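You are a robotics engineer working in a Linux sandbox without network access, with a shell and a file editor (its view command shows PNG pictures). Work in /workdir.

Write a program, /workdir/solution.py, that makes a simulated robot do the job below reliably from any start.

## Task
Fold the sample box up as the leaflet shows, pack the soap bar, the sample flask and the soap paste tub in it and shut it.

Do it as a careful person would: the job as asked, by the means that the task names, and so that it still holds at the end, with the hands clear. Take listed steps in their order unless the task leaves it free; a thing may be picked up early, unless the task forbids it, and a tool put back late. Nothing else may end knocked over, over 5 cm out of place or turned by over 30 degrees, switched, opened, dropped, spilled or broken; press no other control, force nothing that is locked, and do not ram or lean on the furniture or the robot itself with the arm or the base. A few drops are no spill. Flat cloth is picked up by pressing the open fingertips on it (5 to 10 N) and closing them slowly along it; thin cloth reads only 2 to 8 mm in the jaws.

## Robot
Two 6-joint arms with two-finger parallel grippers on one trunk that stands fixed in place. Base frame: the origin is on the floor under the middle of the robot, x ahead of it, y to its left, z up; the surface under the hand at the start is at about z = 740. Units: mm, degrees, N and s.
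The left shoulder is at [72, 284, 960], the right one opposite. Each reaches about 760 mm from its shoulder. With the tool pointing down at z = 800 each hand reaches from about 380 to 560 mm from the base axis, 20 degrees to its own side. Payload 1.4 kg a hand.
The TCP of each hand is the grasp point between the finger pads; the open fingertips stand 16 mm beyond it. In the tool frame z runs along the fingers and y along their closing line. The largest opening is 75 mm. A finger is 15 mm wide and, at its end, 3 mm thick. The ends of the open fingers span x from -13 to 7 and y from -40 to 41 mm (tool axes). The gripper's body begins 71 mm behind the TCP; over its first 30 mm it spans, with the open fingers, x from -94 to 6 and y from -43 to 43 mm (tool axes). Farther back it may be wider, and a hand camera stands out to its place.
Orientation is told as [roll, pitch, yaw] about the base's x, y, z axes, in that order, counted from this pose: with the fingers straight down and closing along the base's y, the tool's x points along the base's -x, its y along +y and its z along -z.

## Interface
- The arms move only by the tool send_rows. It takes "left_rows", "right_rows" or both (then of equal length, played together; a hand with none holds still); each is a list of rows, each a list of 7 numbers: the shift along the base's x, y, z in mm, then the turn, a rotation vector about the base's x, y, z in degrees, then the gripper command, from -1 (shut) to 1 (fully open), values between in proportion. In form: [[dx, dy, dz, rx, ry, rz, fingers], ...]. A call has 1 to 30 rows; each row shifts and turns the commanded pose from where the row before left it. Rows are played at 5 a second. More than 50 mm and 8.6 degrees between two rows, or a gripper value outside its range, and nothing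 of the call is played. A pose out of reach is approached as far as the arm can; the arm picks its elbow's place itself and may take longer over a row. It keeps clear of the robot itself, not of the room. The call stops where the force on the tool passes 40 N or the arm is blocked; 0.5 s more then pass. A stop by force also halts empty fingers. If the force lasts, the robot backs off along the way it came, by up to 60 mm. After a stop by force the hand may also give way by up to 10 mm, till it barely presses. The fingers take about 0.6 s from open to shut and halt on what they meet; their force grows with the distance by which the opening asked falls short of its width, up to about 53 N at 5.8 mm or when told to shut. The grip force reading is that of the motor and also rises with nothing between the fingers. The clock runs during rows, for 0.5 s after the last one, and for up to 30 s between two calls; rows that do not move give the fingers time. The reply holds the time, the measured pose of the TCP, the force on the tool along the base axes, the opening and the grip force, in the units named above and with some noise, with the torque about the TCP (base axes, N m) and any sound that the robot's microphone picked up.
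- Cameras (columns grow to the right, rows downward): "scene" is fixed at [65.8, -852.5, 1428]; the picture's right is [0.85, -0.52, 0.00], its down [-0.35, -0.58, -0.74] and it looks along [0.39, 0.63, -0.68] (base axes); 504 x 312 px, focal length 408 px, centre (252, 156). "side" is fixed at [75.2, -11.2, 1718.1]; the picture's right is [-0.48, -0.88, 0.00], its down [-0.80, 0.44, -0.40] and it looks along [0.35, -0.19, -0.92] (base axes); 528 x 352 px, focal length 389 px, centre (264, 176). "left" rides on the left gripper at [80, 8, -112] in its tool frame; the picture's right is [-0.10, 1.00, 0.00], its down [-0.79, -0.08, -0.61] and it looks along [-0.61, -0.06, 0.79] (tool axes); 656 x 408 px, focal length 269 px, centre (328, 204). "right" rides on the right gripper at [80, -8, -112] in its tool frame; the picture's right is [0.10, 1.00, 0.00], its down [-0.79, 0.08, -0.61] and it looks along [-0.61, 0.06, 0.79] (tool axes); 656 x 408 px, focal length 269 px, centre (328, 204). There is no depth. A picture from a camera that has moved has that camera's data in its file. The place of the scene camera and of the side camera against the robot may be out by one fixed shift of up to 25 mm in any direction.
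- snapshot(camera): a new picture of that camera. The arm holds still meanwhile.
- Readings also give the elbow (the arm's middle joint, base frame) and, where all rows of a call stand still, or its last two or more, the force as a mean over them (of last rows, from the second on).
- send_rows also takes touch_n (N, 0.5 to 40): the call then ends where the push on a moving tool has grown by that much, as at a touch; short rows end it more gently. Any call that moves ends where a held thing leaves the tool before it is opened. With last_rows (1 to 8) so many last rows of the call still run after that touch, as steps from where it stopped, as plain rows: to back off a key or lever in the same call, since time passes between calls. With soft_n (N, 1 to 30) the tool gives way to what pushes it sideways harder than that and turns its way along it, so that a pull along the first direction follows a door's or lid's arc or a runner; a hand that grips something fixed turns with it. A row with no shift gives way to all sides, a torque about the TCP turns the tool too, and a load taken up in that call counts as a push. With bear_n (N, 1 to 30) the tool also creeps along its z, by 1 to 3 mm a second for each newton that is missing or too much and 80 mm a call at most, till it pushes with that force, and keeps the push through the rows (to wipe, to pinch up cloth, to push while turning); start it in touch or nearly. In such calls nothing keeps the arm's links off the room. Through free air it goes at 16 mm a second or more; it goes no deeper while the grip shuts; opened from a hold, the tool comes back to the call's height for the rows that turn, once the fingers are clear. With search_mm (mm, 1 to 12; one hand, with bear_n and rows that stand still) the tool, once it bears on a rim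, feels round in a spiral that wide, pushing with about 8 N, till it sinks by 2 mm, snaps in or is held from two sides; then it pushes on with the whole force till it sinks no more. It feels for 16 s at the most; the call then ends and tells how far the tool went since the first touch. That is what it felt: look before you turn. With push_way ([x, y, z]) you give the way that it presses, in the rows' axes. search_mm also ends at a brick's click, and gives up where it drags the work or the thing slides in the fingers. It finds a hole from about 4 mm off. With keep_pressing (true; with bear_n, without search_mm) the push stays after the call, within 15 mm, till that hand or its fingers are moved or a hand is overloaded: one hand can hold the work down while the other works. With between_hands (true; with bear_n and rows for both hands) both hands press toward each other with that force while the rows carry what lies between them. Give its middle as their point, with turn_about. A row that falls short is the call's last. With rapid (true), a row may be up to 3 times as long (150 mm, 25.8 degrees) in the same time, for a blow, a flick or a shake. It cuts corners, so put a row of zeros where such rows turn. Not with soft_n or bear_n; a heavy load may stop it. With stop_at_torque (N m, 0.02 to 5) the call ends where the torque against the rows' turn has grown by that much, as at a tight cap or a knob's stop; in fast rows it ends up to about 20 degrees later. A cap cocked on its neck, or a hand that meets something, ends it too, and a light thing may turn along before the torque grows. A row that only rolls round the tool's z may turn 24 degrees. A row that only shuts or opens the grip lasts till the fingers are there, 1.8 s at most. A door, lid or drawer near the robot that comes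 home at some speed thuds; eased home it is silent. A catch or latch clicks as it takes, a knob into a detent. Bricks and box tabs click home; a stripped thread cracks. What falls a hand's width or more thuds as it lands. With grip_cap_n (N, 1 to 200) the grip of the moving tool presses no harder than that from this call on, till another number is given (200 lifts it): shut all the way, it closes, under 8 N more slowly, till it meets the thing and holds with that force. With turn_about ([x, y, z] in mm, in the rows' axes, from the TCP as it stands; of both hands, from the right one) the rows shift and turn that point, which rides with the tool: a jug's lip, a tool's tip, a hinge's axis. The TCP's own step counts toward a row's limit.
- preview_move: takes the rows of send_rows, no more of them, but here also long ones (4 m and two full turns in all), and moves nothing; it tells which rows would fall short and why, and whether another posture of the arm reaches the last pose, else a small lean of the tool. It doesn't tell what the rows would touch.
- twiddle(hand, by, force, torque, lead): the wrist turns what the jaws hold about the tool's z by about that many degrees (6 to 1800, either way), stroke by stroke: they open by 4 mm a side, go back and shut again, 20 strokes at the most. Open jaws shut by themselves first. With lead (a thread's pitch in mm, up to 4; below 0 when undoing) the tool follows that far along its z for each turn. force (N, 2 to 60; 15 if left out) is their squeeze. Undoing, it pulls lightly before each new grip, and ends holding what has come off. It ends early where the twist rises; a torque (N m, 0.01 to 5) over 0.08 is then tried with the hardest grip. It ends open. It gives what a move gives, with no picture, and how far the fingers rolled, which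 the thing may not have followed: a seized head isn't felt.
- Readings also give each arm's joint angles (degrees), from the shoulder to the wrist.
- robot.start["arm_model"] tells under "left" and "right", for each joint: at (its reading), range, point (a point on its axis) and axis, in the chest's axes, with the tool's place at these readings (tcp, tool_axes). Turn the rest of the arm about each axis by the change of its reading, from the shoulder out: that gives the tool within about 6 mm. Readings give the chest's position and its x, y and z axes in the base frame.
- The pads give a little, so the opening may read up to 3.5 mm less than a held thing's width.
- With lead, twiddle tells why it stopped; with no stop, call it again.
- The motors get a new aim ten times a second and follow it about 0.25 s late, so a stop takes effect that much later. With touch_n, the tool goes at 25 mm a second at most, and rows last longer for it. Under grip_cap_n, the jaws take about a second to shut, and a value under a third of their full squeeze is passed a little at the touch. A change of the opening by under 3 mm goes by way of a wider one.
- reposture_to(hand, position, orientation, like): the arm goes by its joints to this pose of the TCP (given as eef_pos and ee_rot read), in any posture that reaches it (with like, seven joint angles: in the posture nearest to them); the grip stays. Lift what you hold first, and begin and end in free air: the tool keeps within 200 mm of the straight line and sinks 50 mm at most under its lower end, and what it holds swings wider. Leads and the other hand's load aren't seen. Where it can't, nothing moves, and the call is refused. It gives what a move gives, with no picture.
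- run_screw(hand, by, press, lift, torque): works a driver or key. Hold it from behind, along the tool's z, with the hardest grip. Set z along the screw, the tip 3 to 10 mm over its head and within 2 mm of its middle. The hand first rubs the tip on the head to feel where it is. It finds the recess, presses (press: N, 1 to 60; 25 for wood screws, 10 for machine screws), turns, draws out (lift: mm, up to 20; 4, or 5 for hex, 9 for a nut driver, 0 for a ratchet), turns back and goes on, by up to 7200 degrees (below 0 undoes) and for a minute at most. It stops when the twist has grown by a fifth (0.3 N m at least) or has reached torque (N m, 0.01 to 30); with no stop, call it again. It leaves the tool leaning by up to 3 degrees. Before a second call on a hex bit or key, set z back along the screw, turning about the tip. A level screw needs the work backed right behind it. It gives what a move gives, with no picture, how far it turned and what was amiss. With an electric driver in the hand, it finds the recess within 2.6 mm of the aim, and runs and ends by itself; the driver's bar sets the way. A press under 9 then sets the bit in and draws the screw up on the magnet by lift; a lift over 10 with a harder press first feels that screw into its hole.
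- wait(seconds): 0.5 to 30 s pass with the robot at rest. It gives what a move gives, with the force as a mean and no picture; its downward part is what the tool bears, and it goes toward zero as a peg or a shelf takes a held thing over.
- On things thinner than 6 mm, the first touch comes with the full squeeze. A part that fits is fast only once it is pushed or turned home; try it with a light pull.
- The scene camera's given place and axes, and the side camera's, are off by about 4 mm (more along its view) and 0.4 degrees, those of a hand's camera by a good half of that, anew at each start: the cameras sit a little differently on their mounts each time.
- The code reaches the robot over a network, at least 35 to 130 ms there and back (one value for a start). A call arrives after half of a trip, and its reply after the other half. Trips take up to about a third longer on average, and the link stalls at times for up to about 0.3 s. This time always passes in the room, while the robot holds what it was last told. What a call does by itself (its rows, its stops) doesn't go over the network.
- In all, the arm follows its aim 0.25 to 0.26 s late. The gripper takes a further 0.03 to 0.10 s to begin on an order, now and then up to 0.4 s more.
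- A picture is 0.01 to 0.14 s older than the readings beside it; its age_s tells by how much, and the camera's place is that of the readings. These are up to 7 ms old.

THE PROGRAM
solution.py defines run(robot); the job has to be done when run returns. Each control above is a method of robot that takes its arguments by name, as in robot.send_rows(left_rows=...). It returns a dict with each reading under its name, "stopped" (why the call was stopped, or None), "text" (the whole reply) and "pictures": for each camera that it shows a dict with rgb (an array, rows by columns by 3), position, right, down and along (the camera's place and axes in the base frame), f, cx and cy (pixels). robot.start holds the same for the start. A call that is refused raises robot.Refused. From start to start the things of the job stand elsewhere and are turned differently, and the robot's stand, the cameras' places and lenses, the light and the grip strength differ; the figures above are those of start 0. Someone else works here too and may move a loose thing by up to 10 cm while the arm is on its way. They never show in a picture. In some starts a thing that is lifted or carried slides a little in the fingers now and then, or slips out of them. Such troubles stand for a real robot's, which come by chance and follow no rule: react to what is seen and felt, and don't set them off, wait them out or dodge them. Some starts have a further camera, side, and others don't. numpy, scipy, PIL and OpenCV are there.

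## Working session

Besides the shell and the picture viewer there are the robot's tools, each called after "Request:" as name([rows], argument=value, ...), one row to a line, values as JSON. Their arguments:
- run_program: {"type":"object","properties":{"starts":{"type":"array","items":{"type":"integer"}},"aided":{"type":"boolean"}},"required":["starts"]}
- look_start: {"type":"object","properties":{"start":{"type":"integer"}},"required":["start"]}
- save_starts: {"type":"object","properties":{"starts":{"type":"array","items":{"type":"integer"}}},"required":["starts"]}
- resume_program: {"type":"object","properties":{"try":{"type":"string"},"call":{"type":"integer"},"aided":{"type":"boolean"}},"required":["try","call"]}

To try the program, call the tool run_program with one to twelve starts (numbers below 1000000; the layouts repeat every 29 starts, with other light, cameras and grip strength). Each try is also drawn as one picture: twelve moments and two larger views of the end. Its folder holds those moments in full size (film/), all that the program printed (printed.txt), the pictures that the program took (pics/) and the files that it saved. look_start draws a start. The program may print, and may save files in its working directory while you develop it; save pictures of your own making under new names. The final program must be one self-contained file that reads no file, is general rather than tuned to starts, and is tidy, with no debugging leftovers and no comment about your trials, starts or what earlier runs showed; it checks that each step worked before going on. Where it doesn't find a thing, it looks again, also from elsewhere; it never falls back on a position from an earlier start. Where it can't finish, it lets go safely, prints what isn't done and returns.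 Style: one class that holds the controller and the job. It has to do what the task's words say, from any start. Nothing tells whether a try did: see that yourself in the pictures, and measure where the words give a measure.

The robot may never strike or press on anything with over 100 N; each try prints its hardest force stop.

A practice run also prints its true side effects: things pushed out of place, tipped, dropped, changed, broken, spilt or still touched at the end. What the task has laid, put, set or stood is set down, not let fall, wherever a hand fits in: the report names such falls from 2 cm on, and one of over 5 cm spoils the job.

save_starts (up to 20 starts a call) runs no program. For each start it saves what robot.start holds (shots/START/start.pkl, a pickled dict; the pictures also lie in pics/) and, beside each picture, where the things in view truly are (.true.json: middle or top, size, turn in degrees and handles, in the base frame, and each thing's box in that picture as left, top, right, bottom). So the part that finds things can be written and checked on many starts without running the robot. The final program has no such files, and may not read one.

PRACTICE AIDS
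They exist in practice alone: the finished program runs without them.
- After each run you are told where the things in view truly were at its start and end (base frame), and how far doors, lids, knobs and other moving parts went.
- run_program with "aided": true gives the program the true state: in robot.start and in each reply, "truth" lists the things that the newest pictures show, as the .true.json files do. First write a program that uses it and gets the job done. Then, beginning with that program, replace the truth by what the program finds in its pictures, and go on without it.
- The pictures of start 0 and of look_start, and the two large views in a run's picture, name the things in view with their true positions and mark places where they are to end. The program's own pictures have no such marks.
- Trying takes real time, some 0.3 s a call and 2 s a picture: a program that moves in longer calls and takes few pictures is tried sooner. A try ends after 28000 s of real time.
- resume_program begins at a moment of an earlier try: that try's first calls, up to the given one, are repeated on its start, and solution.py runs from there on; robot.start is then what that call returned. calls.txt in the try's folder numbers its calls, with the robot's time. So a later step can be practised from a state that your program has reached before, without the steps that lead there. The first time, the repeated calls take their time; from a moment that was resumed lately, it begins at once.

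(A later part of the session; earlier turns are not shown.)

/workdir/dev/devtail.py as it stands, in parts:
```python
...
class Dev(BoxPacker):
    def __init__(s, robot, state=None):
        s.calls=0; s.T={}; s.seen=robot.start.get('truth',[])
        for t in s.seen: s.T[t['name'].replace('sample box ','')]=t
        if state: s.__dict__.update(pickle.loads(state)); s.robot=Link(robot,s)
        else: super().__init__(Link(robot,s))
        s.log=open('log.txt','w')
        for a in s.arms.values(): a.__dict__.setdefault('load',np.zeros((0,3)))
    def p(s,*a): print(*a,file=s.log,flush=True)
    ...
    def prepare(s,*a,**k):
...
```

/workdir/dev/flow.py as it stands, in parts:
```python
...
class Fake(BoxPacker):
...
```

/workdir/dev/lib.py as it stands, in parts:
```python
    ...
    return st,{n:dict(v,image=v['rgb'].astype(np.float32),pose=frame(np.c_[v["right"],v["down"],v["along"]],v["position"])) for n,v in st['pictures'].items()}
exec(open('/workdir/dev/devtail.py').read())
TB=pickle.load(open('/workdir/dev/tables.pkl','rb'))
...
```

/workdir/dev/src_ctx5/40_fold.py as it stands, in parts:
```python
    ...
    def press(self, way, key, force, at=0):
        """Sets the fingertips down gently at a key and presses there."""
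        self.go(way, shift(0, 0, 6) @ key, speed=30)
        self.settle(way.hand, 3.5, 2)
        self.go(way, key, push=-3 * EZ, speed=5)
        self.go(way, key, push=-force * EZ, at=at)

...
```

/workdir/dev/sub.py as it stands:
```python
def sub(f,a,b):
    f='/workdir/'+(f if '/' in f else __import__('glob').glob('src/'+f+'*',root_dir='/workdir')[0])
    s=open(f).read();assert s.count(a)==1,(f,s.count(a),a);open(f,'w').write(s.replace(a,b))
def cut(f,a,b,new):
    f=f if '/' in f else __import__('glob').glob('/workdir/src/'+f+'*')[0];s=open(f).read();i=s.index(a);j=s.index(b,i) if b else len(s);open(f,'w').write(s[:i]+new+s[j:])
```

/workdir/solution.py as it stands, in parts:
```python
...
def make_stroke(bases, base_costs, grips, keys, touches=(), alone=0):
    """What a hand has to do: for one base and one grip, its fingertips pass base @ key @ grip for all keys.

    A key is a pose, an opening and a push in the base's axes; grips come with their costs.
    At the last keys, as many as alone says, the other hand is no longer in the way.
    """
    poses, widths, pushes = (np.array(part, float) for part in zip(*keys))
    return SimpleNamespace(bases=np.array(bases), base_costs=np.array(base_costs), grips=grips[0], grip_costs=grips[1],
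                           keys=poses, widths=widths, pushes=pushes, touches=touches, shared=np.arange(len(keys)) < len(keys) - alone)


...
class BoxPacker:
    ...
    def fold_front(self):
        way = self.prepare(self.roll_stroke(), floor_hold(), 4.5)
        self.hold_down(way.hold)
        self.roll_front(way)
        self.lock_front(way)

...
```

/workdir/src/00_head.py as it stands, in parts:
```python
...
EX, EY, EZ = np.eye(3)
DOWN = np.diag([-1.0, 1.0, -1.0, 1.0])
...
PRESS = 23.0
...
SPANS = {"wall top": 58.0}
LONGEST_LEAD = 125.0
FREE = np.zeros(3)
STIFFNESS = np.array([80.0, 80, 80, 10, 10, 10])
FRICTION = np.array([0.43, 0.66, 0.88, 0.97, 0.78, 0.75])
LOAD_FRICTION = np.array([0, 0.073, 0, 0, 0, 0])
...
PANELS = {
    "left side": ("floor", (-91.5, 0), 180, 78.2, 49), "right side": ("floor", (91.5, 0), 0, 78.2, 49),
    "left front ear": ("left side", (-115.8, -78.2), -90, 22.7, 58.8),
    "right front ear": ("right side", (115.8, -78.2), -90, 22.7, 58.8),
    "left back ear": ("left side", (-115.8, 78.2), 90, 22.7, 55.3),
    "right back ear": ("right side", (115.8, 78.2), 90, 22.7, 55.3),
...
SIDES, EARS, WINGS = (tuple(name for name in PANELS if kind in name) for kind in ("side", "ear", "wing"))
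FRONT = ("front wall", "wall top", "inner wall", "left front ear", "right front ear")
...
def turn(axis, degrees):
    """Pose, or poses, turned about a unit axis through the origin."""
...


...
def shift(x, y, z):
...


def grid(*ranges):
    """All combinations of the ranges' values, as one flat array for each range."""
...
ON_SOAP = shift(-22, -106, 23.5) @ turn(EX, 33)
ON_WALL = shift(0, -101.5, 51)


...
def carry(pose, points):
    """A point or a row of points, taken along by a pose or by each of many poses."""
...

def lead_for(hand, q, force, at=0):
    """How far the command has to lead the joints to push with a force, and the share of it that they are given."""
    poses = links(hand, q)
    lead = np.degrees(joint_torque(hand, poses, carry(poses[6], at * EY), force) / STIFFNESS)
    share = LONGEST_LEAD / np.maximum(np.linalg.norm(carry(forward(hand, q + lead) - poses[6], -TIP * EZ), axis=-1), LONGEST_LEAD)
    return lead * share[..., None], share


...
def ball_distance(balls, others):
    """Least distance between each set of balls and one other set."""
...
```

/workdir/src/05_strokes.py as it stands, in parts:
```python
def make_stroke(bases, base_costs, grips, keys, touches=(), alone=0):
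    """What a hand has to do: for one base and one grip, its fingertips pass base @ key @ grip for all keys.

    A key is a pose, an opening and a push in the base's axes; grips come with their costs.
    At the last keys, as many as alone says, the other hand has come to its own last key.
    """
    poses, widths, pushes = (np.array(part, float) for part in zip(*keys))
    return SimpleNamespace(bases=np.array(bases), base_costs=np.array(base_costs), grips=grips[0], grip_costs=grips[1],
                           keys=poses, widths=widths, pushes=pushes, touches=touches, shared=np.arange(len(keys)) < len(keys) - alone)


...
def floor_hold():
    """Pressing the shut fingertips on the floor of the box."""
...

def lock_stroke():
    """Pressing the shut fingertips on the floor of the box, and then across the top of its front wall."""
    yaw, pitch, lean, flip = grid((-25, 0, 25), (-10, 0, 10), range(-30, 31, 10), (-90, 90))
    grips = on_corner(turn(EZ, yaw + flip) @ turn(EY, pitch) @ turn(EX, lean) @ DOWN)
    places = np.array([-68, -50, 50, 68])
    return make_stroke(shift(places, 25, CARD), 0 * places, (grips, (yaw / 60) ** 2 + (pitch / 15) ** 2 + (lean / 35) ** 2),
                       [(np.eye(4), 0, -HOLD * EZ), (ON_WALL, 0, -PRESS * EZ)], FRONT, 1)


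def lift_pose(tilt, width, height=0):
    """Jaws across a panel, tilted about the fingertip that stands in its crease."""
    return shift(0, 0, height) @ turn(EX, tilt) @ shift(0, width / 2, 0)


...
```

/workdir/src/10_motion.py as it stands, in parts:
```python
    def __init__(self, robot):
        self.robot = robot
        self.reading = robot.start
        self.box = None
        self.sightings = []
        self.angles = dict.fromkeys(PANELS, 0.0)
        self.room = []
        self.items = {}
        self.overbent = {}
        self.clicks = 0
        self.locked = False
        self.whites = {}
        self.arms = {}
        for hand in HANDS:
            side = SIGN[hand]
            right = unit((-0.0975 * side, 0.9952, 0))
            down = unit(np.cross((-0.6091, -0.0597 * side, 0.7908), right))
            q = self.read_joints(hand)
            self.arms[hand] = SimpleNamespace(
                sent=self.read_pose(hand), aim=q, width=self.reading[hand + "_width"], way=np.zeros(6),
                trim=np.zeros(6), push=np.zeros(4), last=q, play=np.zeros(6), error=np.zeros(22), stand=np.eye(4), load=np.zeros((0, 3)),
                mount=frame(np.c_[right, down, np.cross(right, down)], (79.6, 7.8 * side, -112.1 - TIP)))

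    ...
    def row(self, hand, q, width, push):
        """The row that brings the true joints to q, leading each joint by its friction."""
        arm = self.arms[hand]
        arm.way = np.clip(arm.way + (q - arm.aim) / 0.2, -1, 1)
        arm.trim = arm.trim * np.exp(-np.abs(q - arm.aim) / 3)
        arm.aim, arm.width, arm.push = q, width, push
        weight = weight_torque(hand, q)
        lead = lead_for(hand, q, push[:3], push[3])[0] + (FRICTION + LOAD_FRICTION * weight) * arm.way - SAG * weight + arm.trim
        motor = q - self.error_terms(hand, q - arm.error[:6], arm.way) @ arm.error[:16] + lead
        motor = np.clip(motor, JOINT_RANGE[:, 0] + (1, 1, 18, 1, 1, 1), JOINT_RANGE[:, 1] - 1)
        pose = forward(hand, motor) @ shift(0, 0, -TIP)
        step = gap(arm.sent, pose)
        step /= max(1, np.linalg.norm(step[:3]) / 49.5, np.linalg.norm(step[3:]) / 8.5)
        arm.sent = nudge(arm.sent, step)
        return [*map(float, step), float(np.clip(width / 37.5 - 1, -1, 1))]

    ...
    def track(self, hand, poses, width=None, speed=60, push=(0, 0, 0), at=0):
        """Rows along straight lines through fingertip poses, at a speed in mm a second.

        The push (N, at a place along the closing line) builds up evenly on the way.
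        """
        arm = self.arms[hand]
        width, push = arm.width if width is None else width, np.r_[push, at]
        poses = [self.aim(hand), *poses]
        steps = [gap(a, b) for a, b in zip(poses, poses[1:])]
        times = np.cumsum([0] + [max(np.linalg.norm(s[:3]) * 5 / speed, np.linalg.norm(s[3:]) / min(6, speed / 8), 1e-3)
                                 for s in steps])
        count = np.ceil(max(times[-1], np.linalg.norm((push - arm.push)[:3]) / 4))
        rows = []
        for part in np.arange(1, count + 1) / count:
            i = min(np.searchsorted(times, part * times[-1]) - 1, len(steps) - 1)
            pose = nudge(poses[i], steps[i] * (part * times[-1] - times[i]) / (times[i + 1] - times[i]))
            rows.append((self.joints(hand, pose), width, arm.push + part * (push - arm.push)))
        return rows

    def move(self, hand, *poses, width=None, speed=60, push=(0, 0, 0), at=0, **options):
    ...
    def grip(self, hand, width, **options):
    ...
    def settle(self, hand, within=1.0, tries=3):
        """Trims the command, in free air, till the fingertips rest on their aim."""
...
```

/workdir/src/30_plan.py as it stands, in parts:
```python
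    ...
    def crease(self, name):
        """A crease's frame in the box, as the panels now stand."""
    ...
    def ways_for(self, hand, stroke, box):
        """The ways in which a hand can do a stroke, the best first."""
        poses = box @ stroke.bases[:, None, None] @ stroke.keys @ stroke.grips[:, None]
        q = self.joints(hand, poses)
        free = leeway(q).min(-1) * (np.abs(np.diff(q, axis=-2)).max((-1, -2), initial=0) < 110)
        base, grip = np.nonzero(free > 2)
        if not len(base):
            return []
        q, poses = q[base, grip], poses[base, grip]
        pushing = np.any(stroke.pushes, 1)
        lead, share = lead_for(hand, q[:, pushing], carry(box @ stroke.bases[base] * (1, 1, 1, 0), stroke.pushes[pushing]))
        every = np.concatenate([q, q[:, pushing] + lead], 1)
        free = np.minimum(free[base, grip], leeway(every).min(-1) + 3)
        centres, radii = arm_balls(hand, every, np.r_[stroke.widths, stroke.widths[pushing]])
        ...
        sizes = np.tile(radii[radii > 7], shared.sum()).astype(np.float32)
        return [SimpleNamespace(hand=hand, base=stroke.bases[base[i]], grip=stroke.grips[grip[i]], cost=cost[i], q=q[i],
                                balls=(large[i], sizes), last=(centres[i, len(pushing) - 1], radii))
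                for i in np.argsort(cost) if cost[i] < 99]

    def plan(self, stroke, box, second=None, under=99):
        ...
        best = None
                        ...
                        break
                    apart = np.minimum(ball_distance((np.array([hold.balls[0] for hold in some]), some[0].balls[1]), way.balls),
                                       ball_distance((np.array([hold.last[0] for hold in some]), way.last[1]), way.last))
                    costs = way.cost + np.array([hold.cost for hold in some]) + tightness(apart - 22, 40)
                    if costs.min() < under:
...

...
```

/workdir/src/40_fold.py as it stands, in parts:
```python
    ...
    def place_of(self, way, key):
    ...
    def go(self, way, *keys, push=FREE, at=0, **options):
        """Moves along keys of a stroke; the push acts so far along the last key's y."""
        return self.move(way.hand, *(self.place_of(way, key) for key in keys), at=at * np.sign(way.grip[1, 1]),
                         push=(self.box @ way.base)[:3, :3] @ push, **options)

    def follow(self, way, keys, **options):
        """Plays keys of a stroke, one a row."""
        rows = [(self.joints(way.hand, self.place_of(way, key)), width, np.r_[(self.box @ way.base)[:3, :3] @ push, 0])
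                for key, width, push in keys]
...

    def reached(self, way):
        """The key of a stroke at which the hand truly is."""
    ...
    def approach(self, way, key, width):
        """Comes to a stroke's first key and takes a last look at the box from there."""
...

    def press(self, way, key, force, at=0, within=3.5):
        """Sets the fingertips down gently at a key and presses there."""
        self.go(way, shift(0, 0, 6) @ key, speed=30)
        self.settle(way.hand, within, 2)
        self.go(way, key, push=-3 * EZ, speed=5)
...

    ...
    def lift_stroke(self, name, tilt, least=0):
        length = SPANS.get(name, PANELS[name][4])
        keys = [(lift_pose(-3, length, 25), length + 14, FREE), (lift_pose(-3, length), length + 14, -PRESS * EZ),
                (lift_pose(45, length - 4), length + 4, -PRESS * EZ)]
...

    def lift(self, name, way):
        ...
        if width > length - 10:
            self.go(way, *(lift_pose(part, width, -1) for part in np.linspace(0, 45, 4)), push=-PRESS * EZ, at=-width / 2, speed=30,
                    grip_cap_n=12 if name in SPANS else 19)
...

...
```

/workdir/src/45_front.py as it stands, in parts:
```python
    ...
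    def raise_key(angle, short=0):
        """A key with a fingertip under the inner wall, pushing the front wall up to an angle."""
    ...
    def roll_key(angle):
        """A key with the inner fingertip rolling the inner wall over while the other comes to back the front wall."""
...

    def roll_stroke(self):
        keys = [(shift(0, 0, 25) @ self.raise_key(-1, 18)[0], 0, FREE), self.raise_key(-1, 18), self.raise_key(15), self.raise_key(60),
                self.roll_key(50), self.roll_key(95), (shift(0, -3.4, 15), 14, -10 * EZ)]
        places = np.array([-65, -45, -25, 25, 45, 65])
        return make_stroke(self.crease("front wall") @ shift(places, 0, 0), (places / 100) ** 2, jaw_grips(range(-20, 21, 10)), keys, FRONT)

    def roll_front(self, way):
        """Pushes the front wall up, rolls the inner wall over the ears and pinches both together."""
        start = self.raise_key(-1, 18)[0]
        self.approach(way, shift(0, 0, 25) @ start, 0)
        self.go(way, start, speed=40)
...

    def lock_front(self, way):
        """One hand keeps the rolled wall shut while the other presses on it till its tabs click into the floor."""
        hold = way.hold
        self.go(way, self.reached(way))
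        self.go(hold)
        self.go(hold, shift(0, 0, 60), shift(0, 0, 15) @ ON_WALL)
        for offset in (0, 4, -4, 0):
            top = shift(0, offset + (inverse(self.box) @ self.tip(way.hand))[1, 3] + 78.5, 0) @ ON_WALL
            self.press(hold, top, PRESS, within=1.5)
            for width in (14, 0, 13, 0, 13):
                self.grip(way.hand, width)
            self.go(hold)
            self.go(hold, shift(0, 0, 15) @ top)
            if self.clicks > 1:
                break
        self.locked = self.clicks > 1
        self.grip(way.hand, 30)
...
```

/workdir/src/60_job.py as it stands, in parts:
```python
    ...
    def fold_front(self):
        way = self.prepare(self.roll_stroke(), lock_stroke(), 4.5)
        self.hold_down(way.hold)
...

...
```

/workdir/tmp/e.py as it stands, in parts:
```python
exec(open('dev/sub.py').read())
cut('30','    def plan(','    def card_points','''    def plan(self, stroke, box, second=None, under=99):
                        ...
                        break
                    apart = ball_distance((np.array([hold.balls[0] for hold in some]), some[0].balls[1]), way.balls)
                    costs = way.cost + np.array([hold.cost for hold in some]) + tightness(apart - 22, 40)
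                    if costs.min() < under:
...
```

```bash
cd /workdir; dev/l 10 | awk '/MARK 11 /{exit}{print}' | sed -n 12,30p | cut -c1-130; echo; for r in 069 070; do grep -E "wt=|iw=" runs/${r}_start18/log.txt | sed -E 's/ +/ /g;s/ aim.*\] w/ w/;s/(L|R)(s|fe|be)=[0-9]+ ?//g;s/box\([^)]*\)//' | cut -d' ' -f1,4- | tr '\n' ';' | cut -c1-1100; echo; echo; done
```

```text
306 look right 
307 811.4 R aim[24 -192 7] e[-0.6 -1.5 -1.9] F[-1 0 2] w0.0 g42 
308 812.4 R aim[24 -192 7] e[2. -0.2 0.4] F[1 0 -2] w0.0 g41 
309 813.5 R aim[24 -192 7] e[-0.6 -0.1 0.1] F[5 0 -2] w0.0 g42 
310 814.9 R aim[24 -174 7] e[-0.2 0.6 -1.5] F[4 -1 -2] w0.0 g42 
311 819.1 R aim[24 -145 55] e[1.5 14.8 9.7] F[1 -1 -2] w3.8 g0 
312 822.8 R aim[24 -123 69] e[1.9 12.5 7.3] F[-1 0 -2] w37.8 g0 
313 826.4 R aim[24 -88 65] e[2. 9.5 4.7] F[-4 -3 2] w58.2 g0 
314 828.3 R aim[24 -79 57] e[2.4 2.9 10.6] F[-3 -6 13] w57.5 g0 Lfe=83 fw=51 iw=76 wt=38
315 829.9 R aim[24 -73 49] e[3.2 -3.9 15.1] F[0 -10 20] w57.2 g0 Ls=85 Rfe=87 fw=48 iw=71 wt=45
316 832.1 R aim[24 -69 42] e[2.4 -14.8 -16.2] F[0 -3 5] w52.6 g1 Lfe=84 Ls=84 Rfe=86 fw=0 iw=116 wt=53
317 834.2 R aim[24 -68 35] e[0.3 -9.2 -15.4] F[-1 -3 5] w47.6 g0 Ls=83 iw=127
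318 835.8 R aim[24 -69 29] e[-0.1 -7.7 -15.] F[-4 -3 6] w42.5 g0 iw=130
319 837.5 R aim[24 -71 24] e[0.3 -6.5 -13.5] F[-3 -2 9] w35.4 g0 
320 839.2 R aim[24 -78 21] e[-0.8 -5.4 -16.2] F[-3 -2 4] w1.9 g41 Rfe=85 fw=7
321 840.6 R aim[24 -78 21] e[-1. -4.6 -16.1] F[-3 -2 4] w1.9 g33 Rfe=86 Rs=83 fw=11
322 841.9 R aim[24 -78 21] e[-0.6 -2.8 -16.1] F[-3 -1 4] w1.9 g54 Lfe=87 Ls=82 Rfe=87 iw=126 wt=49
323 843.1 R aim[23 -81 5] e[-0. 0.7 0.1] F[-4 -2 3] w1.9 g54 Rfe=88 fw=12 iw=125
324 844.6 R aim[23 -81 5] e[-0.1 3.9 0.9] F[0 1 2] w14.5 g0 Lfe=86 fw=7 wt=48

238 w16.8 g17 fw=89 iw=96 wt=75;239 w8.8 g26 fw=90 iw=109 wt=72;242 w13.5 g0 wt=70;243 w13.3 g2 iw=106;244 w8.6 g35  iw=111 wt=69;248 w15.9 g1 fw=89 iw=103;249 w13.3 g2 fw=90 iw=106;250 w9.4 g8 iw=111;253 w9.5 g10 iw=109 wt=71;254 w9.1 g8 iw=108 wt=72;255 w13.0 g0 iw=107;257 w8.9 g22 wt=73;262 w8.9 g22 iw=106 wt=74;263 w29.9 g0 iw=105;270 w0.0 g43 iw=102 wt=77;271 w0.0 g44 heard: click, click iw=98 wt=81;273 w0.0 g43 iw=96 wt=83;274 w0.0 g43 iw=90 wt=90;275 row 2 (right hand): the arm was blocked (hand on so w0.0 g40 w0.0 g43 iw=89 wt=91;


242 w15.5 g0 wt=70;244 w8.6 g56 iw=111 wt=69;246 w8.7 g56 fw=91 iw=110 wt=70;247 w10.5 g56 iw=104 wt=76;248 w12.0 g56 heard: click, click iw=100 wt=81;249 w14.2 g56 iw=99 wt=82;250 w30.3 g1 fw=90 wt=81;251 w30.1 g0 wt=80;
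```

```bash
cd /workdir; cp -r src dev/src_optA; python3 - <<'E'
exec(open('dev/sub.py').read())
cut('45','    def roll_stroke','    def roll_front','''    def roll_stroke(self):
        """Jaws near one end of the front wall, with the gripper's body over the other end, where it comes down at last."""
        keys = [(shift(0, 0, 25) @ self.raise_key(-1, 18)[0], 0, FREE), self.raise_key(-1, 18), self.raise_key(15), self.raise_key(60),
                self.roll_key(50), self.roll_key(95), (shift(0, -3.4, 15), 26, -10 * EZ), (shift(0, -3.4, 8), 12, -15 * EZ)]
        place, pitch, flip = grid((-45, -65), range(-20, 11, 10), (0, 180))
        pitches = np.where(np.arange(len(keys)) < len(keys) - 1, pitch[:, None], 20)
        grips = (turn(EZ, flip) @ shift(place, 0, 1))[:, None] @ turn(EY, pitches) @ DOWN
        return make_stroke([self.crease("front wall")], [0], (grips, (pitch / 30) ** 2 + (place / 100) ** 2), keys, FRONT + SIDES)

''')
cut('45','    def lock_front','','''    def lock_front(self, way):
        """Bears on the rolled wall with the gripper's body, and squeezes it till its tabs click into the floor."""
        key = shift(0, self.reached(way)[1, 3], 8)
        self.grip(way.hand, 13)
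        way.grip = way.last_grip
        self.go(way, key, speed=25)
        for force in (8,16,PRESS, 28):
            self.go(way, key, push=-force * EZ, at=RAIL)
            for width in (0, 13):
                self.grip(way.hand, width)
        self.locked = self.clicks > 1
        self.go(way)
        self.grip(way.hand, 30)
        self.go(way, shift(0, -3, 75))

''')
sub('40','def press(self, way, key, force, at=0, within=3.5):','def press(self, way, key, force, at=FREE):')
sub('40','self.settle(way.hand, within, 2)','self.settle(way.hand, 3.5, 2)')
sub('00','\nON_WALL = shift(0, -101.5, 51)','')
sub('00','FREE = np.zeros(3)\n','FREE = np.zeros(3)\nRAIL = np.array([-94.0, 0, -82])\n')
sub('00','def lead_for(hand, q, force, at=0):','def lead_for(hand, q, force, at=FREE):')
sub('00','carry(poses[6], at * EY)','carry(poses[6], at)')
cut('05','def lock_stroke','def lift_pose','')
sub('05','At the last keys, as many as alone says, the other hand has come to its own last key.','At the last keys, as many as alone says, the other hand is no longer in the way.')
sub('05','grips come with their costs.','grips come with their costs, and may change from key to key.')
sub('05','grips=grips[0], grip_costs=grips[1],\n                           keys','grips=grips[0].reshape(len(grips[0]), -1, 4, 4),\n                           grip_costs=grips[1], keys')
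sub('30','''balls=(large[i], sizes), last=(centres[i, len(pushing) - 1], radii))''','''last_grip=stroke.grips[grip[i], -1], balls=(large[i], sizes))''')
sub('30','grip=stroke.grips[grip[i]],','grip=stroke.grips[grip[i], 0],')
sub('30','stroke.keys @ stroke.grips[:, None]','stroke.keys @ stroke.grips')
sub('30','''                    apart = np.minimum(ball_distance((np.array([hold.balls[0] for hold in some]), some[0].balls[1]), way.balls),
                                       ball_distance((np.array([hold.last[0] for hold in some]), way.last[1]), way.last))
''','''                    apart = ball_distance((np.array([hold.balls[0] for hold in some]), some[0].balls[1]), way.balls)
''')
sub('60','self.prepare(self.roll_stroke(), lock_stroke(), 4.5)','self.prepare(self.roll_stroke(), floor_hold(), 4.5)')
import re
for f in ('10_motion','40_fold'):
    s=open(f'src/{f}.py').read().replace('np.zeros(4)','np.zeros(6)').replace('push[:3], push[3])','push[:3], push[3:])').replace('at=0','at=FREE')
    open(f'src/{f}.py','w').write(s)
sub('10','The push (N, at a place along the closing line)','The push (N, at a place in the tool\'s axes)')
sub('40','''        """Moves along keys of a stroke; the push acts so far along the last key's y."""
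        return self.move(way.hand, *(self.place_of(way, key) for key in keys), at=at * np.sign(way.grip[1, 1]),
                         push=(self.box @ way.base)[:3, :3] @ push, **options)''','''        """Moves along keys of a stroke."""
        return self.move(way.hand, *(self.place_of(way, key) for key in keys), push=(self.box @ way.base)[:3, :3] @ push, **options)''')
sub('40','def go(self, way, *keys, push=FREE, at=FREE, **options)','def go(self, way, *keys, push=FREE, **options)')
sub('40','[:3, :3] @ push, 0])','[:3, :3] @ push, FREE])')
sub('40','''        length = SPANS.get(name, PANELS[name][4])
        self.approach(''','''        length, outward = SPANS.get(name, PANELS[name][4]), np.sign(way.grip[1, 1]) * EY
        self.approach(''')
s=open('src/40_fold.py').read().replace('at=-12','at=-12 * outward').replace('at=-width / 2','at=-width / 2 * outward');open('src/40_fold.py','w').write(s)
sub('dev/devtail.py',"a.__dict__.setdefault('load',np.zeros((0,3)))","a.__dict__.setdefault('load',np.zeros((0,3)));a.push=np.r_[a.push,0,0][:6]")
E
cat > tmp/t2.py <<'E'
exec(open('/workdir/dev/flow.py').read().split("if __name__")[0])
def fold_front(s):
    s.out=[]
    way=s.prepare(s.roll_stroke(), floor_hold(), 4.5)
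    s.out.append('u %.0f r%s;'%((way.base@way.grip)[0,3],carry(way.base@way.last_grip,RAIL).round()[::2]))
    raise InterruptedError
Fake.fold_front=fold_front
with Pool(2) as p:
    for l in p.imap(f,range(29)): print(l[:-5],end=' ')
E
timeout 550 python3 tmp/t2.py
```

```text
0 (0) 3s r2.2 u -45 r[71. 47.];  1 (46) 5s >(-295,-90,-10) r3.2 u -65 r[51. 47.];  2 (90) 8s >(-355,-150,60) l3.6 u 45 r[-71.  47.];  3 (0) 6s >(-375,0,-20) r3.0 u 45 r[-71.  47.];  4 (0) 2s r2.4 u -45 r[71. 47.];  5 (0) 2s r2.6 u -45 r[71. 47.];  6 (46) 4s >(-355,-60,0) r4.3 u -65 r[51. 47.];  7 (46) 3s >(-315,-60,0) r3.3 u -65 r[51. 47.];  8 (44) 9s >(-295,-30,-10) r4.3 u -65 r[51. 47.];  9 (45) 2s >(-335,-60,-20) r4.1 u -65 r[51. 47.];  10 (0) 4s >(-295,-60,0) r4.6 u -65 r[51. 47.];  11 (46) 4s >(-335,-120,110) l3.2 u 65 r[-51.  47.];  12 (90) 8s >(-335,-90,70) l4.1 u 45 r[-71.  47.];  13 (46) 3s >(-315,-60,0) r3.1 u -65 r[51. 47.];  14 (45) 2s >(-355,-90,0) r4.2 u -65 r[51. 47.];  15 (46) 7s >(-335,-60,-20) r4.8 u -65 r[51. 47.];  16 (45) 3s >(-315,-120,0) r3.2 u -65 r[51. 47.];  17 (2) 4s >(-335,0,0) r3.5 u -65 r[51. 47.];  18 (44) 4s >(-335,-30,-20) r4.3 u -65 r[51. 47.];  19 (45) 5s r0.9 >(-335,-60,110) l3.3 u 65 r[-51.  47.];  20 (46) 6s >(-335,-120,110) l3.2 u 65 r[-51.  47.];  21 (45) 5s >(-355,-60,0) r4.3 u -65 r[51. 47.];  22 (44) 5s >(-295,-90,-10) r4.1 u -65 r[51. 47.];  23 (90) 7s >(-355,-150,60) l3.6 u 45 r[-71.  47.];  24 (45) 4s >(-315,-60,-10) r3.9 u -65 r[51. 47.];  25 (48) 5s >(-335,-30,-10) r4.6 u -65 r[51. 47.];  26 (90) 6s l0.3 >(-335,-90,70) l4.4 u 45 r[-71.  47.];  27 (90) 6s >(-355,-90,60) l3.6 u 45 r[-71.  47.];  28 (45) 6s r1.4 >(-335,-90,110) l6.2 u 65 r[-51.  47.];  
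```

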